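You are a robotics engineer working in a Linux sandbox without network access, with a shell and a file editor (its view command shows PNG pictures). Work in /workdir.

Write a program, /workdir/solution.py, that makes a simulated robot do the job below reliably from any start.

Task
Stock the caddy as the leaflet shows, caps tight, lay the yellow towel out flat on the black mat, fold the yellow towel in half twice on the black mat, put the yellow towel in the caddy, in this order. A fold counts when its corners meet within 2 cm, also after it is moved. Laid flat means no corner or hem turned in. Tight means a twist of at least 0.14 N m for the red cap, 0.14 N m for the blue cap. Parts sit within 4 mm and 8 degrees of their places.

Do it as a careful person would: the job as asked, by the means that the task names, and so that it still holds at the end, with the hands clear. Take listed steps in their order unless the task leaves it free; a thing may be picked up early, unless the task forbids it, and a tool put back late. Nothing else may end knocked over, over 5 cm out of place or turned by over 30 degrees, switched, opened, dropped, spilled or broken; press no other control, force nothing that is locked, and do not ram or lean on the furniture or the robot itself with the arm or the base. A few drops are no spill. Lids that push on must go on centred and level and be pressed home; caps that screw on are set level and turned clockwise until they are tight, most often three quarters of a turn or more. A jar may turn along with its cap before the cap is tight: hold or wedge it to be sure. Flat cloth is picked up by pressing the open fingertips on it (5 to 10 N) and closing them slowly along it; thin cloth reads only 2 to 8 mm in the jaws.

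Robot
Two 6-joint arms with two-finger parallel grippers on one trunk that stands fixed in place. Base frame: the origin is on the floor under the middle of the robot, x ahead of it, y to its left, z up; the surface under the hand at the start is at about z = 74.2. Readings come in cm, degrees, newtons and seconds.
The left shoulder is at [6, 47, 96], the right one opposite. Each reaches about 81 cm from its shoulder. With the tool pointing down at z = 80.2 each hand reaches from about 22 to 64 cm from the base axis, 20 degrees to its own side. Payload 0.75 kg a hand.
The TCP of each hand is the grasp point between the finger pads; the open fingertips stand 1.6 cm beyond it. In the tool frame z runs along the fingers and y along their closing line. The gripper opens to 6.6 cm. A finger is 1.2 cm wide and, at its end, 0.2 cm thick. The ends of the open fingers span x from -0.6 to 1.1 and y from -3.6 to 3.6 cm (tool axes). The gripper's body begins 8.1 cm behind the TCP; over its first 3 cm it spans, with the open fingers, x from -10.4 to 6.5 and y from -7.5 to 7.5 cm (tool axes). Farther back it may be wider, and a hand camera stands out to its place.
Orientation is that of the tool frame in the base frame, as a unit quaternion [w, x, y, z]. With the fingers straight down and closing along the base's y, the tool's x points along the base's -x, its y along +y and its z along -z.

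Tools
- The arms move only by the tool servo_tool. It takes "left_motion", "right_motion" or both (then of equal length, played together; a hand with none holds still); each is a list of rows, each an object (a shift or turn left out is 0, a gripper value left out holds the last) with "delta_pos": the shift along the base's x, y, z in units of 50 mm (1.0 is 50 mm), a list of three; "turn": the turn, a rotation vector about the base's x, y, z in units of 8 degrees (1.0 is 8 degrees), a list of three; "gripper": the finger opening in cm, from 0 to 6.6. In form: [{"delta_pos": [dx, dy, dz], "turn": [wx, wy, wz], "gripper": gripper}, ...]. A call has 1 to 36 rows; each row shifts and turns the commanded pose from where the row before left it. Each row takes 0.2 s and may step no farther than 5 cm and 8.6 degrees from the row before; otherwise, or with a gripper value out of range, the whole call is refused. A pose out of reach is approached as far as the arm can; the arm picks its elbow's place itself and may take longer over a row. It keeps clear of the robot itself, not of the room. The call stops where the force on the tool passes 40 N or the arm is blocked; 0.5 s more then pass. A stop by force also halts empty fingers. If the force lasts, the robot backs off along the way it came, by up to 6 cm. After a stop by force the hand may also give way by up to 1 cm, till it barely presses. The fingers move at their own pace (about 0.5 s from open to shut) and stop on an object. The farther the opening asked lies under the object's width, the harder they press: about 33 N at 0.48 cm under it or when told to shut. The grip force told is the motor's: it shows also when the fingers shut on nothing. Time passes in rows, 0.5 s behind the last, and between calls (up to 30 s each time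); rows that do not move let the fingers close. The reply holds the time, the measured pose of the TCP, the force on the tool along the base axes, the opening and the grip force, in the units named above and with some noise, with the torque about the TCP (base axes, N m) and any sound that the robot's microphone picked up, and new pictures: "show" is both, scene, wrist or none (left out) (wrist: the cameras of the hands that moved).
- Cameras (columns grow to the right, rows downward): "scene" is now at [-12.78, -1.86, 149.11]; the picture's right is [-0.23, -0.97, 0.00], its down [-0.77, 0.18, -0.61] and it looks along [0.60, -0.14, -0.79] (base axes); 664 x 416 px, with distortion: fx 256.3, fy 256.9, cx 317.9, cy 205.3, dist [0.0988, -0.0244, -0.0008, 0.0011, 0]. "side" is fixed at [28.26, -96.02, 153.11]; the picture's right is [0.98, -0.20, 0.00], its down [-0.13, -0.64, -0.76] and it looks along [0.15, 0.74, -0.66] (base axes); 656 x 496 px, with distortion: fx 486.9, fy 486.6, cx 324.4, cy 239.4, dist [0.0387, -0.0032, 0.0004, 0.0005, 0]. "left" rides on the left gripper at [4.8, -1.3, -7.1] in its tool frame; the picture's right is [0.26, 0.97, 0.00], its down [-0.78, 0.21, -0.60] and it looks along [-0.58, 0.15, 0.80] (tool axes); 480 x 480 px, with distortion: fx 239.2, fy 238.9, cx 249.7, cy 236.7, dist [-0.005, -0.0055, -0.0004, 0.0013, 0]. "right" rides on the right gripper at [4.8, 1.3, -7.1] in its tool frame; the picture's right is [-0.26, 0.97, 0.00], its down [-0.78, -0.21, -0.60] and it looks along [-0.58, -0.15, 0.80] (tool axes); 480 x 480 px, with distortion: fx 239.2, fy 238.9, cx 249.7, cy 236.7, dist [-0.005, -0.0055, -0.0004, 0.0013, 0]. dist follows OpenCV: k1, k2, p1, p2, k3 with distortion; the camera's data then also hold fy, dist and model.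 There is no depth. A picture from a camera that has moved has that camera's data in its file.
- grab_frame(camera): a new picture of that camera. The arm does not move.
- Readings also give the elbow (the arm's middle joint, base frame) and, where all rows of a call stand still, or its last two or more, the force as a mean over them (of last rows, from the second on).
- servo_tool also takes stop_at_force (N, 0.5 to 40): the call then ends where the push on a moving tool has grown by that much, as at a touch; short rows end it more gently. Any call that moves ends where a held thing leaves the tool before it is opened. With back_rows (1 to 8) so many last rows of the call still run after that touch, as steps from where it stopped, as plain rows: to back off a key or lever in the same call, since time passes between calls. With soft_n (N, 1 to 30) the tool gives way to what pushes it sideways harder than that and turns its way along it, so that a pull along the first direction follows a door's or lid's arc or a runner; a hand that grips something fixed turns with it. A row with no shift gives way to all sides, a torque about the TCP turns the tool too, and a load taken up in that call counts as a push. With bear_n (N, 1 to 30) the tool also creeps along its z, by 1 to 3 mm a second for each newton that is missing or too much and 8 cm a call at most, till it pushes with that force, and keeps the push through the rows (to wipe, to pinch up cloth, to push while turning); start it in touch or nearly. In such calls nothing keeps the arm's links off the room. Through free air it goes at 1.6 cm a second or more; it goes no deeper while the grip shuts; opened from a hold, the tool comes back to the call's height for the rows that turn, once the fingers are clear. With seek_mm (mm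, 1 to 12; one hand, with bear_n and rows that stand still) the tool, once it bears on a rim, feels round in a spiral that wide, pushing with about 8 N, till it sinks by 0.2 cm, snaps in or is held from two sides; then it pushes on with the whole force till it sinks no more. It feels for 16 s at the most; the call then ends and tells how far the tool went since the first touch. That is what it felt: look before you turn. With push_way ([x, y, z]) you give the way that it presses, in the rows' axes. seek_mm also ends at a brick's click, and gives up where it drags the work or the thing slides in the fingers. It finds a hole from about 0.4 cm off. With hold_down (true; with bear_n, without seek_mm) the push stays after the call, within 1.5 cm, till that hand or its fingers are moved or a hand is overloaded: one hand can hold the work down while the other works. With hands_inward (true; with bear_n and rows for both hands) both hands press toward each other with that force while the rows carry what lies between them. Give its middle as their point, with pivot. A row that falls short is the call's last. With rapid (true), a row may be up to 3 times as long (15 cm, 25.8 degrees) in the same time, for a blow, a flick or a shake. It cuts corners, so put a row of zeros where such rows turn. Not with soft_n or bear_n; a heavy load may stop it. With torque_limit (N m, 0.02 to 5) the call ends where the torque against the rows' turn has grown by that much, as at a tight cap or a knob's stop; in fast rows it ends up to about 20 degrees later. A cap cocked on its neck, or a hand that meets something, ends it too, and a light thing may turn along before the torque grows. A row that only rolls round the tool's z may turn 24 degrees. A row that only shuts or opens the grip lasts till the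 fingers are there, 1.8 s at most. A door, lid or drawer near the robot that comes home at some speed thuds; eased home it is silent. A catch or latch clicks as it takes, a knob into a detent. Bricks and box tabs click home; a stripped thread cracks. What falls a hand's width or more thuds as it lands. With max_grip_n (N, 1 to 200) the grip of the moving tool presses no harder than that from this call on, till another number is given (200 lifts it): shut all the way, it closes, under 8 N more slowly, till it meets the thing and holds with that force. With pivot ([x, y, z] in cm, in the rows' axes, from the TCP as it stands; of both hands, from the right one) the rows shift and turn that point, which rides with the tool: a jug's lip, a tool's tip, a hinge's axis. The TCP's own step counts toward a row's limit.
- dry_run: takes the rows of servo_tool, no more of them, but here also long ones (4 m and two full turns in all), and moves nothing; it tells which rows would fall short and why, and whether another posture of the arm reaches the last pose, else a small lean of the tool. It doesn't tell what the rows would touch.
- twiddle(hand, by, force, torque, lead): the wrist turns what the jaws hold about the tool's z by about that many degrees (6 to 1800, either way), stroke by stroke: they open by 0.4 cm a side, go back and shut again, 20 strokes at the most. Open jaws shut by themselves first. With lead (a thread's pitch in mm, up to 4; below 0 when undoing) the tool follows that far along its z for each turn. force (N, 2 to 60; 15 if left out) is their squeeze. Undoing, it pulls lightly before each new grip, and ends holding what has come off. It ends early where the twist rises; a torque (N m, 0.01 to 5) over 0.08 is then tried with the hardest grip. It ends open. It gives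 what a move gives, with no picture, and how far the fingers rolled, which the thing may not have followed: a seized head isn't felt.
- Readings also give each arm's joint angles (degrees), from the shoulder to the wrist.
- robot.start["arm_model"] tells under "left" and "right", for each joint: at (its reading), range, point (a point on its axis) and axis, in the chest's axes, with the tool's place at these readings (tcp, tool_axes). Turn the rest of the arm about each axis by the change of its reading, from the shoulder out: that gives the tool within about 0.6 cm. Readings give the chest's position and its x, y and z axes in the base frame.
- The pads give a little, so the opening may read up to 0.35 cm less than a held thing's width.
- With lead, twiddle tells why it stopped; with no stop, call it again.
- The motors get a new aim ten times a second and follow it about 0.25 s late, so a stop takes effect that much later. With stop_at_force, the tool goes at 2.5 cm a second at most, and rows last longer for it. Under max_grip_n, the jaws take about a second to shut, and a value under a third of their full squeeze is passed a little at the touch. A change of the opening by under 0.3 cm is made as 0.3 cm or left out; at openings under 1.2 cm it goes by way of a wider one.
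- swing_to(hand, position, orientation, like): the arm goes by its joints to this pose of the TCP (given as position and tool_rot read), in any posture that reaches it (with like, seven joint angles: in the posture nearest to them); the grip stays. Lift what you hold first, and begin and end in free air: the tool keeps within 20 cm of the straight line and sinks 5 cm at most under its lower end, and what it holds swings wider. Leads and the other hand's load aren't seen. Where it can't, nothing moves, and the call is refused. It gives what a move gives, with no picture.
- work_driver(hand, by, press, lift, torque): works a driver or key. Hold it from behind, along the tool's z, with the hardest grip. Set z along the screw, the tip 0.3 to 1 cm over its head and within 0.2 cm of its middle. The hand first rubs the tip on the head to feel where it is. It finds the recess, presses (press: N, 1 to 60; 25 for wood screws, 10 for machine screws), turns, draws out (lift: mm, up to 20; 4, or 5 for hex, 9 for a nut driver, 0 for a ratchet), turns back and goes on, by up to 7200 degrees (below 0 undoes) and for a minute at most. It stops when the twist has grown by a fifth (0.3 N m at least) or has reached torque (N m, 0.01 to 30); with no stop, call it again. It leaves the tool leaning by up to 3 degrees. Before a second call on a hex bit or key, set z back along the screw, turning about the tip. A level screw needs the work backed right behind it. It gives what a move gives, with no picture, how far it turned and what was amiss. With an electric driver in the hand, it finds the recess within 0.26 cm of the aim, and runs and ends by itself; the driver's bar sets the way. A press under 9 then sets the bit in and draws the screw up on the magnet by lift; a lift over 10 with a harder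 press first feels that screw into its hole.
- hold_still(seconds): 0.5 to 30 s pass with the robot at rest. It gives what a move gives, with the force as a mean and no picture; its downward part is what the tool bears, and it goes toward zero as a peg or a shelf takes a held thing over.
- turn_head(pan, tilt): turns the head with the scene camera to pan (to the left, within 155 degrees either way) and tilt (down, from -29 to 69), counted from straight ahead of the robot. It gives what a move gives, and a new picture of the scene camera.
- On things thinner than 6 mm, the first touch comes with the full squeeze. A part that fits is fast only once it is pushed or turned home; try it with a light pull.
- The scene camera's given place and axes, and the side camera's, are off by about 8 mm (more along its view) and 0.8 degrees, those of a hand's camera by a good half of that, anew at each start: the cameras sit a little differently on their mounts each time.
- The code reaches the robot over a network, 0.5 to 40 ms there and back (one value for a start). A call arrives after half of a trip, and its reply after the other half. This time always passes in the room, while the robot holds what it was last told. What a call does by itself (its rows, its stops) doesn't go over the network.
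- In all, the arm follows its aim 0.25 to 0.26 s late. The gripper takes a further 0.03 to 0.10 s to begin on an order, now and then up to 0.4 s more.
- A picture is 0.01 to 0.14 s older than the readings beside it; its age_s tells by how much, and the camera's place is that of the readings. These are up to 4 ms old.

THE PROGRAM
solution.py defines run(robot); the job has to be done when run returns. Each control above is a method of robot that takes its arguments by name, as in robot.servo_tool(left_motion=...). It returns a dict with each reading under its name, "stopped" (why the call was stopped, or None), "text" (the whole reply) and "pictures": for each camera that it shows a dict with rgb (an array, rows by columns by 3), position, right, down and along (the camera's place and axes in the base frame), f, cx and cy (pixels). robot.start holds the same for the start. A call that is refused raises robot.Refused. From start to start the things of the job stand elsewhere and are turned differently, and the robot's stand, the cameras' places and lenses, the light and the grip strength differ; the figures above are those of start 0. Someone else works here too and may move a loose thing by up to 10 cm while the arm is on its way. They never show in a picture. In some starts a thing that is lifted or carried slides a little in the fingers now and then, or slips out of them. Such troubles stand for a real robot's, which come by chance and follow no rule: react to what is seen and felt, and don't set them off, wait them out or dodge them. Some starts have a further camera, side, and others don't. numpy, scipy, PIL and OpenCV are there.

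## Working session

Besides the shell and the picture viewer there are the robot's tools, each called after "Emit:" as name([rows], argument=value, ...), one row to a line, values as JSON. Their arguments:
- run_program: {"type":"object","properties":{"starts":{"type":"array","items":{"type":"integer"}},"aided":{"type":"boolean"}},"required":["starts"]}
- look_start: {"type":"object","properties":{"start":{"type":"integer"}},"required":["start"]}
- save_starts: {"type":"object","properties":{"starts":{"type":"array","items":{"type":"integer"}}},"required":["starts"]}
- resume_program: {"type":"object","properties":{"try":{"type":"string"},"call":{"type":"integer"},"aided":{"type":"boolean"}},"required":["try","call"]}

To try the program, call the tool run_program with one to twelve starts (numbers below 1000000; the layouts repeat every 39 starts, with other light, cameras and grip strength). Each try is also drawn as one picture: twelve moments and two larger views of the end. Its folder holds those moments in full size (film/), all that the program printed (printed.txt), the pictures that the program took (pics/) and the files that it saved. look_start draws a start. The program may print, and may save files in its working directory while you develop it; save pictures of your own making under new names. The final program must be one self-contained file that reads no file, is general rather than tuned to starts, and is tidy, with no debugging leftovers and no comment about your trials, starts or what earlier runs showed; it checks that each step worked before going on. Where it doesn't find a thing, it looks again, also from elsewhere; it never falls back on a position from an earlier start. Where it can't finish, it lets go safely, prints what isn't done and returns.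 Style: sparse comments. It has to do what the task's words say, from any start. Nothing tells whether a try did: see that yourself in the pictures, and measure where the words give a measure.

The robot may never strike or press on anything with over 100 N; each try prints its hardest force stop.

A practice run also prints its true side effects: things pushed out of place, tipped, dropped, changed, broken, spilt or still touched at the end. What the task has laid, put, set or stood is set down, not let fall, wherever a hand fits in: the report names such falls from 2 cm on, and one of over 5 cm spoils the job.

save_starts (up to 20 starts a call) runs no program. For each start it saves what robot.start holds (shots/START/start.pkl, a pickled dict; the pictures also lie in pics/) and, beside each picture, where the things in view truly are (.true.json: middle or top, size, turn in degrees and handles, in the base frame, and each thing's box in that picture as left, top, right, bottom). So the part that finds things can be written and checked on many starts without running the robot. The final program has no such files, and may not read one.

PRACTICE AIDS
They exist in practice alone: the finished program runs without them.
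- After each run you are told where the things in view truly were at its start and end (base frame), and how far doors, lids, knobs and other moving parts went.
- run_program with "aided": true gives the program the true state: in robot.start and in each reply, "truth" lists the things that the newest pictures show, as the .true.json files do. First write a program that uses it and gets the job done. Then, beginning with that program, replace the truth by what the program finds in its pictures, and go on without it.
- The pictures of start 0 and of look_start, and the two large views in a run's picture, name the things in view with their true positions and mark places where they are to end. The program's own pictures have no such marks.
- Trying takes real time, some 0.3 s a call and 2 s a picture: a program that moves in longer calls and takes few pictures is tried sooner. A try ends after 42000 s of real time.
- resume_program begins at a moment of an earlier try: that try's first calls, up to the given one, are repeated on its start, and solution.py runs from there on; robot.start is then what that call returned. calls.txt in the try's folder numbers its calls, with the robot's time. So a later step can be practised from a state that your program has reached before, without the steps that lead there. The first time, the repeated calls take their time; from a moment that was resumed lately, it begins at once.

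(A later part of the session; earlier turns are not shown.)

```bash
cd /workdir && wc -l src/*.py && ls dev | head -100
```

```text
  132 src/10_base.py
  308 src/20_vision.py
  241 src/30_rig.py
  314 src/40_parts.py
  680 src/50_cloth.py
   30 src/90_main.py
 1705 total
base0.py
build.sh
cal.py
cal2.py
cam.py
capturn.py
cl0.py
cloth_v1.py
cloth_v10.py
cloth_v11.py
cloth_v2.py
cloth_v3.py
cloth_v4.py
cloth_v5.py
cloth_v6.py
cloth_v7.py
cloth_v8.py
cloth_v9.py
cr.py
e1.py
e10.py
e11.py
e12.py
e13.py
e14.py
e15.py
e16.py
e17.py
e18.py
e2.py
e3.py
e4.py
e5.py
e6.py
e7.py
e8.py
e9.py
ed.py
exp2.py
exp3.py
fing.py
foot.py
fz.py
geo.py
lg.py
lib.py
m_cap.py
mk.py
mke.py
mock.py
mont.py
moved.py
parts_v038.py
res.sh
sol_036.py
stages.py
stiff.py
sv.py
t1.py
t10.py
t11.py
t12.py
t2.py
t20.py
t3.py
t37.py
t4.py
t40.py
t41.py
t5.py
t50.py
t51.py
t52.py
t53.py
t54.py
t55.py
t56.py
t57.py
t58.py
t6.py
t7.py
t8.py
t9.py
table.py
tm.py
top.py
trace.py
tx.py
wv.py
```

```bash
cd /workdir && cat src/50_cloth.py | head -520
```

```text
# ---------------------------------------------------------------- the towel

TOWEL = 32.0
CLOTH = MAT_TOP + 0.2
NIPPED, CLOSEST = 0.06, 23.0
LAYER = 0.125
TABLETOP = Chart((16, -72), (76, 58), 0.25)


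class Shape:
    """The towel's outline, seen from above."""

    def __init__(self, chart, contour):
        self.cell = chart.cell
        self.rim = np.column_stack([chart.low + contour[:, 0, ::-1] * chart.cell, np.full(len(contour), CLOTH)])
        self.inside = chart.xy[cv2.drawContours(np.zeros(chart.xy.shape[:2], np.uint8), [contour], 0, 1, -1) > 0]
        self.area, self.middle = len(self.inside) * chart.cell ** 2, at_height(self.inside.mean(0), CLOTH)

    def around(self, point, radius=3.5):
        """The bearing into the cloth from a point of its rim, and the angle that it fills there."""
        near = self.inside[np.linalg.norm(self.inside - point[:2], axis=1) < radius]
        return bearing(near.mean(0) - point[:2]), 360 * len(near) * self.cell ** 2 / (math.pi * radius ** 2)

    def closest(self, point):
        return at_height(self.inside[np.linalg.norm(self.inside - point[:2], axis=1).argmin()], CLOTH)

    def entry(self, point, way):
        """Where the line through `point` along the bearing `way` enters the cloth."""
        offsets = self.rim - point
        aside = abs(offsets @ heading(way + 90))
        depths = offsets[aside < aside.min() + 0.6] @ heading(way)
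        return point + np.median(depths[depths < depths.min() + 1.5]) * heading(way)

    def squared(self, point, way, back=3.0):
        """Where the two edges cross that meet near `point`; a corner itself may be curled."""
        for side in (1, -1, 1):
            along, across = way + 45 * side, way - 45 * side
            point = point + (self.entry(point + back * heading(across), along) - point) @ heading(along) * heading(along)
        return point

    def straddled(self, tip, way, width):
        """The middle of the deepest line across a tip on which the cloth is narrower than `width`."""
        along, across = np.array([heading(way)[:2], heading(way + 90)[:2]]) @ (self.inside - tip[:2]).T
        for depth in np.arange(4.0, 1.6, -0.1):
            band = across[along < depth]
            if np.ptp(band) < width:
                break
        return tip + depth * heading(way) + (band.min() + band.max()) / 2 * heading(way + 90)

    def tip(self, way, near=None, within=4.0):
        """The point of the rim that lies farthest back against the bearing `way`."""
        depth = self.rim @ heading(way)
        if near is not None:
            depth = depth + 3 * np.maximum(np.linalg.norm(self.rim - near, axis=1) - within, 0)
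        return self.rim[depth.argmin()]

    def corners(self):
        """Near right, far right, far left and near left, and the bearing of the sides that run ahead."""
        ahead = wrap(cv2.minAreaRect(self.rim[:, :2].astype(np.float32))[2], 90)
        return [self.tip(ahead + 45 + 90 * k) for k in range(4)], ahead

    def stray(self, corners):
        """How far the rim strays from the quadrilateral."""
        polygon = np.array(corners, np.float32)[:, :2].copy()
        return max(abs(cv2.pointPolygonTest(polygon, (float(x), float(y)), True)) for x, y, _ in self.rim)


def spot_towel(view, chart=TABLETOP):
    hue = chart.lay(view, view.share["yellow"], CLOTH) > 0.5
    if hue.sum() * chart.cell ** 2 < 3:
        return None
    paint = chart.lay(view, view.field["yellow"], CLOTH)
    mask = (hue & (paint > 0.3 * np.median(paint[hue]))).astype(np.uint8)
    return Shape(chart, max(cv2.findContours(mask, cv2.RETR_EXTERNAL, cv2.CHAIN_APPROX_NONE)[0], key=cv2.contourArea))


class Hold:
    """A pinch at a point of the rim: at a "tip", a "square" corner or an "edge". `way` leads from there into the cloth.

    The inner finger stands `depth` in along the bearing `into`; the outer one pushes the rim up against it."""

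    def __init__(self, point, way, kind="tip", into=None, depth=2.8, aside=0.0, yaw=None, layers=1, lean=6):
        self.point, self.way, self.kind, self.lean = point, way, kind, lean
        self.into = way if into is None else into
        self.yaw = self.into + 90 if yaw is None else yaw
        self.grip, self.opening, self.step = depth * heading(self.into) + aside, depth + 0.9, layers * LAYER
        self.force, self.skew = 7 if layers == 1 else 9, 0.0

    def deepen(self):
        self.grip, self.opening, self.step = self.grip + 0.6 * heading(self.into), self.opening + 0.8, self.step + 0.12

    def dip(self, opening):
        """The tilt that has the outer finger on the mat while the inner one stands on the layers."""
        return min(math.degrees(self.step / opening), 12) - self.skew

    def middle(self):
        return self.point + self.grip - self.opening / 2 * heading(self.into)

    def standing(self, arm):
        return arm.standing(self.middle() - 0.2 * UP, self.yaw, self.lean, self.into, self.dip(self.opening))

    def pose(self, arm):
        pose = self.standing(arm)[0]
        if pose is None:
            raise Failure(f"the {arm.name} hand can't reach the towel")
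        return pose

    def find(self, view, within=3.5):
        shape = spot_towel(view, Chart(self.point - within - 6, self.point + within + 6, 0.1))
        if shape is None:
            raise Failure("the towel is not where it was")
        point = shape.entry(self.point, self.way) if self.kind == "edge" else shape.tip(self.way, self.point, within)
        if self.kind == "square":
            point = min(shape.squared(point, self.way), point, key=lambda one: span(one, point) > 2)
        if self.kind == "stack":
            self.grip = shape.straddled(point, self.way, self.opening - 0.7) - 0.85 * heading(self.way) - point
        if span(point, self.point) > within + 2:
            raise Failure("the towel is not where it was")
        note("find", self.kind, point, point - self.point, wrap(shape.around(point)[0] - self.way), shape.around(point)[1], self.grip)  #dbg
        self.point = point


class Tuck(Hold):
    """A pinch that closes across the way into the cloth, and gathers all layers into a ridge.

    At a "stack" of corners both fingers stand on the mat; a "heap" is taken wherever the fingers come down."""

    def __init__(self, point, way, kind, depth, opening, layers=1, lean=6):
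        super().__init__(point, way, kind, way + 90, yaw=way, layers=layers, lean=lean)
        self.grip, self.opening, self.step = depth * heading(way), opening, 0.0

    def deepen(self):
        self.grip, self.opening = self.grip + 0.5 * heading(self.way), min(self.opening + 0.8, WIDE_OPEN)

    def middle(self):
        return self.point + self.grip

    def find(self, view, within=3.5):
        if self.kind != "heap":
            super().find(view, within)


class Stroke(namedtuple("Stroke", "corner way distance")):
    """One finger holds the cloth `distance` behind a corner; the other wipes the corner out along the bearing `way`."""

    def pose(self, arm):
        point = self.corner - self.distance * heading(self.way) - 0.2 * UP
        pose, cost = arm.standing(point, self.way - 90 * arm.side, into=self.way, dip=1.5)
        return pose if cost < 45 else None


def fingertips(arm):
    return arm.pose.at(TIP)


class Folder:
    def __init__(self, rig, mat):
        self.rig, self.mat = rig, mat
        self.near = mat.p[0] - MAT_SIZE[0] / 2
        self.held, self.slants, self.tried = {}, {}, []
        self.layered, self.bay = False, None

    def holding(self, arm, point, turn):
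        return arm.facing(point, 0, turn, TIP, self.slants.get(arm, 0 * UP))

    def survey(self):
        shape = self.rig.search(spot_towel, "towel")
        report("survey", shape)  #dbg
        return shape

    def glance(self):
        shape = spot_towel(self.rig.overview())
        if shape is None:
            raise Failure("the towel is not in sight")
        report("glance", shape)  #dbg
        return shape

    def sweep(self, ways, dips, width, force, steps):
        """Bears down and takes the jaws to `width`, while the finger on the side that `ways` points to stands still."""
        rig, left = self.rig, steps
        while left > 0:
            rows = {}
            for arm, way in ways.items():
                side = arm.pose.R[:, 1] * np.sign(arm.pose.R[:, 1] @ heading(way))
                roll = np.cross(side, UP) * np.clip(dips[arm] - math.degrees(side[2]), -8, 8) / steps
                side = at_height(side, 0)
                widths = np.linspace(arm.width, max(width, 1.3), left + 1).tolist() + [0.0] * (width == 0)
                shift, out = side * (arm.width - width) / 2, heading(arm.outward(arm.read.p))
                slack = at_height(arm.read.p - arm.aim.p + 0.15 * unit(shift) + 0.4 * out * np.clip(2 * unit(shift) @ out, -1, 1), 0)
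                rows[arm] = [{"delta_pos": (slack / 5).tolist()}, {"delta_pos": [0, 0, 0]}] + [
                    {"delta_pos": (side * (before - after) / 10).tolist(), "turn": (roll / 8 * (after > 0)).tolist(), "gripper": after}
                    for before, after in zip(widths, widths[1:])] + [{"gripper": width}]
                arm.aim = arm.aim.nudged(np.r_[slack + shift, left * roll])
            was = {arm: fingertips(arm) + arm.width / 2 * heading(way) for arm, way in ways.items()}  #dbg
            reply = rig.play(rows, bear_n=force, push_way=DOWN, max_grip_n=200)
            note("sweep", *(arm.width for arm in ways), "anchor slid", *(fingertips(arm) + arm.width / 2 * heading(way) - was[arm] for arm, way in ways.items()), (reply["stopped"] or "")[:60])  #dbg
            left = left - 1 if reply["stopped"] and any(abs(arm.width - width) > 0.9 for arm in ways) else 0

    def gather(self, arms, force):
        for _ in range(3):
            if self.rig.jaws(arms, 0, 0, bear_n=force, push_way=DOWN, max_grip_n=200)["stopped"] is None:
                return

    def touch(self, goals, force):
        self.rig.steer({arm: goal.raised(3) for arm, goal in goals.items()}, step=2.0)
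        self.rig.descend(goals, 1.4, 0.5)
        self.rig.press(goals, force, 4)
        note("pressed", *(arm.pose.to(goal)[:3] for arm, goal in goals.items()), *(fingertips(arm) for arm in goals))  #dbg

    def level(self, arm, hold, aside):
        """Feels on the bare mat, `aside` of a hold, how far the line of the fingertips is tilted unknown to the motors."""
        heights = []
        for dip in (4, -4, 4, -4):
            pose = arm.standing(hold.middle() + aside - 0.1 * UP, hold.yaw, hold.lean, hold.into, dip)[0]
            if pose is None:
                return
            if not heights:
                self.rig.travel({arm: pose.raised(5)}, 84, grip=WIDE_OPEN)
            self.touch({arm: pose}, 7)
            heights.append(fingertips(arm)[2] - abs(arm.pose.R[2, 1]) * arm.width / 2)
        self.rig.move({arm: [arm.pose.raised(6)]}, step=2.0)
        hold.skew = np.clip(math.degrees(np.mean(np.diff(heights) * (-1, 1, -1)) / arm.width), -2.5, 2.5)
        note("level", vec(*heights), hold.skew)  #dbg

    def pinch(self, holds):
        rig, missing, force = self.rig, dict(holds), max(hold.force for hold in holds.values())
        self.slants = {arm: slant for arm, slant in self.slants.items() if arm in self.held}
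        for _ in range(3):
            rig.travel({arm: hold.pose(arm).raised(7) for arm, hold in missing.items()}, 88, grip=WIDE_OPEN)
            for arm, hold in missing.items():
                hold.find(rig.look(arm))
            rig.play({arm: [{"gripper": hold.opening}] for arm, hold in missing.items()})
            self.touch({arm: hold.pose(arm) for arm, hold in missing.items()}, force)
            grips = {arm: hold.grip + at_height(fingertips(arm) - hold.middle(), 0) for arm, hold in missing.items()}
            if any(isinstance(hold, Tuck) for hold in missing.values()):
                self.gather(missing, force)
            else:
                self.sweep({arm: hold.into for arm, hold in missing.items()}, {arm: hold.dip(2.0) for arm, hold in missing.items()}, 0, force - 1, 3)
            for arm in missing: snap(rig, arm, "shut")  #dbg
            lifted = {arm: [arm.pose.raised(3)] for arm in missing}
            for _ in range(2):
                with suppress(Failure):
                    rig.move(lifted, step=0.8)
                    break
            for arm, hold in list(missing.items()):
                note("grip", grips[arm], arm.width, LOG[-1]["reply"][arm.name + "_finger_force"])  #dbg
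                if NIPPED < arm.width < 1.4:
                    missing.pop(arm).grip = grips[arm]
                    self.held[arm] = fingertips(arm), wrap(bearing(arm.pose.R[:, 1]) - 90 - arm.outward(hold.point))
                else:
                    hold.deepen()
            if not missing:
                return
        raise Failure("the towel doesn't come into the fingers")

    def iron(self, strokes):
        goals = {arm: stroke.pose(arm) for arm, stroke in strokes.items()}
        self.rig.travel({arm: goal.raised(5) for arm, goal in goals.items()}, 82, grip=0)
        self.touch(goals, 2)
        for arm in goals: snap(self.rig, arm, "anchored")  #dbg
        self.sweep({arm: stroke.way + 180 for arm, stroke in strokes.items()}, dict.fromkeys(goals, -1.5), WIDE_OPEN, 2, 7)
        for arm in goals: snap(self.rig, arm, "swept")  #dbg
        self.rig.move({arm: [arm.pose.raised(7)] for arm in goals}, step=2.0)
        for arm in goals: snap(self.rig, arm, "ironed")  #dbg

    def lead(self, ways, step=3.0):
        """Leads the fingertips that hold the towel along straight legs, given as (point, yaw)."""
        paths = {arm: [] for arm in ways}
        for stops in zip(*ways.values()):
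            excess = sum(heading(arm.outward(point)) * max(norm(point - arm.shoulder) - FULL_REACH, 0)
                         for arm, (point, _) in zip(ways, stops))
            stops = [(point - excess, yaw) for point, yaw in stops]
            turns = {arm: self.held[arm][1] if yaw is None else np.clip(wrap(yaw - arm.outward(point)), -150, 150)
                     for arm, (point, yaw) in zip(ways, stops)}
            count = max(1, *(math.ceil(max(norm(point - self.held[arm][0]) / step, abs(turns[arm] - self.held[arm][1]) / 40))
                             for arm, (point, _) in zip(ways, stops)))
            for arm, (point, _) in zip(ways, stops):
                (start, was), turn = self.held[arm], turns[arm]
                paths[arm] += [self.holding(arm, start + (point - start) * k, was + (turn - was) * k)
                               for k in np.arange(1, count + 1) / count]
                self.held[arm] = point, turn
        self.rig.move(paths, step=4.9)
        note("led", *(fingertips(arm) for arm in ways), *(arm.width for arm in self.held))  #dbg
        if not all(NIPPED < arm.width < 1.4 for arm in self.held):
            raise Failure("the towel is not in the fingers")

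    def release(self, *arms, at=None, rise=0.4, lift=7.0, opening=2.2):
        rig = self.rig
        goals = {arm: self.holding(arm, at_height((at or {}).get(arm, self.held[arm][0]), MAT_TOP + rise), self.held[arm][1])
                 for arm in arms}
        rig.descend(goals, 0.8, 0.0)
        if at:
            rig.settle(goals, 0.3, 2)
        for arm in arms: snap(rig, arm, "down")  #dbg
        rig.jaws(arms, opening)
        note("open", *(fingertips(arm) - goal.at(TIP) for arm, goal in goals.items()))  #dbg
        for arm in arms:
            del self.held[arm]
        self.guide({arm: goal.at(TIP) + lift * UP for arm, goal in goals.items()})
        for arm in arms: snap(rig, arm, "freed")  #dbg

    def guide(self, points):
        """Takes empty fingertips to these points and keeps the way that they face."""
        self.rig.steer({arm: self.holding(arm, point, wrap(bearing(arm.pose.R[:, 1]) - 90 - arm.outward(point)))
                        for arm, point in points.items()}, step=2.0)

    def drop(self):
        """After a failure: whatever is still held is lowered onto the table and let go."""
        self.held = {arm: (fingertips(arm), turn) for arm, (_, turn) in self.held.items() if arm.width > NIPPED}
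        with suppress(Failure):
            if any(point[2] > CLOTH + 9 for point, _ in self.held.values()):
                middle = np.mean([point for point, _ in self.held.values()], 0)
                spot = vec(np.clip(middle[0], self.near + 16, self.near + 24), np.clip(middle[1], self.mat.p[1] - 6, 20), 0)
                self.lead({arm: [(at_height(point, CLOTH + 46), None), (at_height(point + spot - middle, CLOTH + 46), None),
                                 (at_height(point + spot - middle, CLOTH + 3), None)] for arm, (point, _) in self.held.items()}, 4.0)
        with suppress(Failure):
            if self.held:
                self.release(*self.held, rise=1.5)
        self.held = {}
        self.rig.jaws(self.rig.arms, 3.0)

    def trail(self, arm, hold):
        """Hangs the towel from one hand and draws it out across the table, so that a corner trails."""
        (point, turn), x = self.held[arm], self.near + 14
        start, yaw = vec(x, -14 * arm.side, CLOTH + 47), arm.outward(point) + turn - hold.way - 90 * arm.side
        self.lead({arm: [(0.75 * at_height(point, CLOTH + 26) + 0.25 * at_height(start, CLOTH + 26), None),
                         (start, yaw), (start, None)]}, 4.5)
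        snap(self.rig, None, "hang")  #dbg
        self.lead({arm: [(vec(x, 8 * arm.side, CLOTH + 32), yaw), (vec(x, 31 * arm.side, CLOTH + 11), yaw)]})
        shape = self.glance()
        tail = shape.tip(90 * arm.side)
        note("kite", norm(fingertips(arm) - tail), tail, *shape.around(tail))  #dbg
        if norm(fingertips(arm) - tail) > 1.5 * TOWEL:
            raise Failure("the towel is not in the fingers")
        return shape, tail

    def beside(self, arm, shape, tail):
        """A hold on one of the edges that meet at the tail."""
        count, options = len(shape.rim), []
        for step in (1, -1):
            rim = shape.rim[(np.linalg.norm(shape.rim - tail, axis=1).argmin() + step * np.arange(count)) % count]
            rim = rim[:(np.linalg.norm(rim - tail, axis=1) > 9.5).argmax() + 1]
            bend = abs(np.cross(unit(rim[-1] - rim[0]), rim - rim[0])[:, 2]).max()
            hold = Tuck(rim[-1], shape.around(rim[-1])[0], "edge", 1.3, 4.4)
            options.append((hold.standing(arm)[1] + 25 * bend - 2 * rim[-1][0], step, hold))
            note("beside", rim[-1], bend, options[-1][0])  #dbg
        return min(options)[2]

    def hang(self, start, way, length, body, square=True):
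        """Lifts the towel by both hands and hangs it taut over `start`, across `way`; `square` turns the pads along it."""
        left, right = (self.held[arm][0] for arm in self.rig.arms)
        line, across, apart = bearing(left - right), wrap(way, 180) + 90, np.clip(span(left, right) - 1, CLOSEST, 27.5)
        swing, rise, ways = wrap(across - line), 0.375 * (left + right) + 0.25 * body, {}
        for arm, (point, turn) in self.held.items():
            yaw, outward = arm.outward(point) + turn, arm.outward(start + heading(across) * arm.side * apart / 2)
            change = swing + square * wrap(line - yaw, 180)
            change -= 180 * np.sign(yaw + change - outward) * (abs(yaw + change - outward) > 175)
            note("hang", arm.name, turn, change - swing, swing, yaw + change - outward)  #dbg
            self.slants[arm] = 3 * (apart - 27.5) * arm.side * heading(across)
            ways[arm] = [(at_height(rise + (start - rise) * k, CLOTH + height) + heading(line + swing * k) * arm.side * apart / 2,
                          yaw + (0.2 + 0.8 * k) * change) for k, height in ((0, 15), (0.3, length), (0.65, length + 4), (1, length + 4))]
        self.lead(ways, 4.0)
        self.stretch(heading(across), TOWEL - 2.5 if square else TOWEL + 6)

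    def stretch(self, across, limit):
        """Parts the hands till the towel holds them back, then eases off."""
        (left, right), lags = self.rig.arms, []
        for _ in range(14):
            self.rig.command({arm: [arm.aim.shifted(0.6 * arm.side * across)] for arm in self.held})
            lags.append((left.aim.p - left.read.p - right.aim.p + right.read.p) @ across)
            pull, apart = lags[-1] - min(lags), span(fingertips(left), fingertips(right))
            note("stretch", apart, lags[-1])  #dbg
            if pull > 0.45 or apart > limit:
                break
        middle, apart = (self.held[left][0] + self.held[right][0]) / 2, max(apart - pull - 0.2, CLOSEST)
        self.lead({arm: [(middle + across * arm.side * apart / 2, None)] for arm in self.held})
        snap(self.rig, None, "hang")  #dbg

    def lay(self, start, way, length, drag):
        """Lays the hanging towel down from `start` along the bearing `way`, and draws it that way all the while."""
        middle = sum(point for point, _ in self.held.values()) / 2
        legs = [(length * k * (2 - k) + drag * k, max(length * (1 - k), 2)) for k in (0.02, 0.15, 0.3, 0.5, 0.7, 0.85, 1)]
        ways = {arm: [(at_height(point - middle + start + by * heading(way), CLOTH + height), arm.outward(point) + turn) for by, height in legs]
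                for arm, (point, turn) in self.held.items()}
        self.lead(ways, 2.5)
        return {arm: stops[-1][0] for arm, stops in ways.items()}

    def lay_away(self, body):
        """Lays the towel away from the robot, which turns it over."""
        start = vec(self.near + 3, 0, CLOTH)
        self.hang(start, 0, TOWEL - 1, body)
        self.lay(start, 0, TOWEL - 1, min(6, 35 - start[0]))
        self.release(*self.rig.arms, rise=0.9, lift=5)

    def lay_out(self, body, y):
        """Lays the towel toward the robot."""
        start = vec(min(self.near + TOWEL + 10.5, 69.5), y, CLOTH)
        self.hang(start, 180, TOWEL - 1, body)
        self.release(*self.rig.arms, at=self.lay(start, 180, TOWEL - 1, 6), rise=0.8, lift=5)

    def nearest(self, point):
        return min(self.rig.arms, key=lambda arm: span(point, arm.shoulder))

    def first_hold(self, shape):
        """A tip of the heap; or the middle of a folded towel, where only the top layer comes up."""
        stowed, options = self.bay and span(shape.closest(self.bay.p), self.bay.p) < 5, []
        if stowed or self.layered:
            point, self.layered = shape.closest(self.bay.p if stowed else shape.middle), False
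            return self.nearest(point), Tuck(point + 0.7 * UP, self.nearest(point).outward(point), "heap", 0, 5.0)
        for point in shape.rim[::4]:
            arm, (way, angle) = self.nearest(point), shape.around(point)
            cost = angle + 6 * max(span(point, arm.shoulder) - 58, 0) + 60 * sum(span(point, other) < 3 for other in self.tried)
            options.append((cost - 4 * span(point, shape.middle), len(options), arm, point, way))
        arm, point, way = min(options)[2:]
        self.tried.append(point)
        return arm, Tuck(point, way, "tip", 2.2, 4.4)

    def spread(self, shape):
        """Gets two neighbouring corners into the hands, and lays the towel open by them."""
        rig = self.rig
        arm, hold = self.first_hold(shape)
        for swaps in range(4):
            other = rig.arms[arm is rig.left]
            self.pinch({arm: hold})
            shape, tail = self.trail(arm, hold)
            if swaps and norm(fingertips(arm) - tail) > 42 - 3 * swaps:
                break
            self.lead({arm: [(vec(self.near + 14, 26 * arm.side, CLOTH + 2), None)]})
            self.release(arm)
            rig.park(arm)
            way = shape.around(tail)[0]
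            arm, hold = other, Hold(tail, way, yaw=way + 90 * other.side)
        else:
            raise Failure("no corner of the towel is found")
        self.pinch({other: self.beside(other, shape, tail)})
        start, way = vec(self.near + 5, 7 * other.side, CLOTH), -12 * other.side
        self.hang(start, way, 0.8 * TOWEL, shape.middle, square=False)
        self.lay(start, way, 0.8 * TOWEL, 4)
        self.release(other)
        rig.park(other)
        shape = self.glance()
        corner = shape.tip(way)
        note("second", corner, *shape.around(corner), norm(corner - fingertips(arm)))  #dbg
        if not CLOSEST < norm(corner - fingertips(arm)) < TOWEL + 5:
            raise Failure("the towel doesn't open")
        way = shape.around(corner)[0]
        self.pinch({other: Hold(corner, way, yaw=way - 90 * other.side)})
        self.lay_away(shape.middle)

    def hems(self, corners, ahead, yaws):
        return {arm: Hold(corner, ahead - 45 * arm.side, "square", ahead, 2.2, 1.2 * heading(ahead - 90 * arm.side), ahead + yaw)
                for arm, corner, yaw in zip(self.rig.arms, (corners[3], corners[0]), yaws)}

    def on_mat(self, corners):
        return all((abs(self.mat.local(corner)[:2]) < vec(*MAT_SIZE) / 2 + 0.4).all() for corner in corners)

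    def inspect(self, corners):
        """For each hand's (corner, bearing into the cloth): where the corner belongs, and the cloth's nearest point."""
        self.rig.travel({arm: arm.facing(corner + 3 * heading(way), 0, 30 * arm.side, vec(1, 0, 15))
                         for arm, (corner, way) in corners.items()}, 88, grip=WIDE_OPEN)
        found = {}
        for arm, (corner, way) in corners.items():
            shape = spot_towel(self.rig.look(arm), Chart(corner - 13, corner + 13, 0.1))
            if shape is None:
                raise Failure("the towel is not where it was")
            ideal = shape.squared(corner, way, 5.5)
            nearest = shape.rim[np.linalg.norm(shape.rim - ideal, axis=1).argmin()]
            found[arm] = ideal, nearest if (nearest - ideal) @ heading(way) > 0 else ideal
            note("inspect", arm.name, ideal, span(*found[arm]), shape.around(shape.tip(way, ideal), 2.5)[1], towel())  #dbg
        return found

    def tidy(self, corners, ahead):
        """Wipes out the corners that are turned in; gives by how much the far ones and the near ones still are."""
        worst = []
        for pair in ((2, 1), (3, 0)):
            ways = {arm: ahead + 45 + 90 * k for arm, k in zip(self.rig.arms, pair)}
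            found, strokes = self.inspect({arm: (corners[k], ways[arm]) for arm, k in zip(ways, pair)}), {}
            for arm, (ideal, nearest) in found.items():
                gap, way = span(ideal, nearest), ways[arm] + 180
                stroke = Stroke(ideal, way + np.clip(wrap(bearing(ideal - nearest) - way), -20, 20), max(2 * gap + 1.2, 3.5))
                if 0.8 < gap < 4 and stroke.pose(arm):
                    strokes[arm] = stroke
            if strokes:
                self.iron(strokes)
                found.update(self.inspect({arm: (stroke.corner, ways[arm]) for arm, stroke in strokes.items()}))
            worst.append(max(span(*points) for points in found.values()))
        return worst

    def state(self):
        shape = self.survey()
        corners, ahead = shape.corners()
        sides = vec(*(span(corners[k - 1], corners[k]) for k in range(4)))
        note("state", shape.area, ahead, sides, shape.stray(corners), self.on_mat(corners), clock(), *(corner[:2] for corner in corners))  #dbg
        return shape, corners, ahead, sides

    def flatten(self):
        """Gives the corners and the bearing of the towel, once it lies flat on the mat."""
        lays, y = 0, np.clip(-8, self.mat.p[1] - 3, self.mat.p[1] + 3)
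        for rounds_left in range(OPT["rounds"], -1, -1):
            try:
                shape, corners, ahead, sides = self.state()
                far = near = 0
                opened = min(sides) > TOWEL - 6 and shape.area > 0.92 * TOWEL ** 2 and shape.stray(corners) < 3
                if opened:
                    far, near = self.tidy(corners, ahead)
                    shape, corners, ahead, sides = self.state()
                smooth = min(sides) > TOWEL - 2 and shape.stray(corners) < 1.6 and shape.area > 1.03 * TOWEL ** 2
                note("judged", opened, smooth, far, near)  #dbg
                if opened and clock() > OPT["late"]: smooth, far, near = True, 0, 0; note("LATE")  #dbg
                if opened and smooth and max(far, near) < 1 and self.on_mat(corners) and abs(ahead) < 12:
                    return corners, ahead
                if not rounds_left:
                    break
                if clock() > OPT["late"] + 150: break  #dbg
                holds = self.hems(corners, ahead, (-90, 90))
                reached = all(hold.standing(arm)[1] < 60 for arm, hold in holds.items())
                lays += 1
                if sides[0] < CLOSEST + 1 or shape.area < 0.7 * TOWEL ** 2 or not reached or lays > (7 if opened else 3):
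                    lays = 0
                    self.spread(shape)
```

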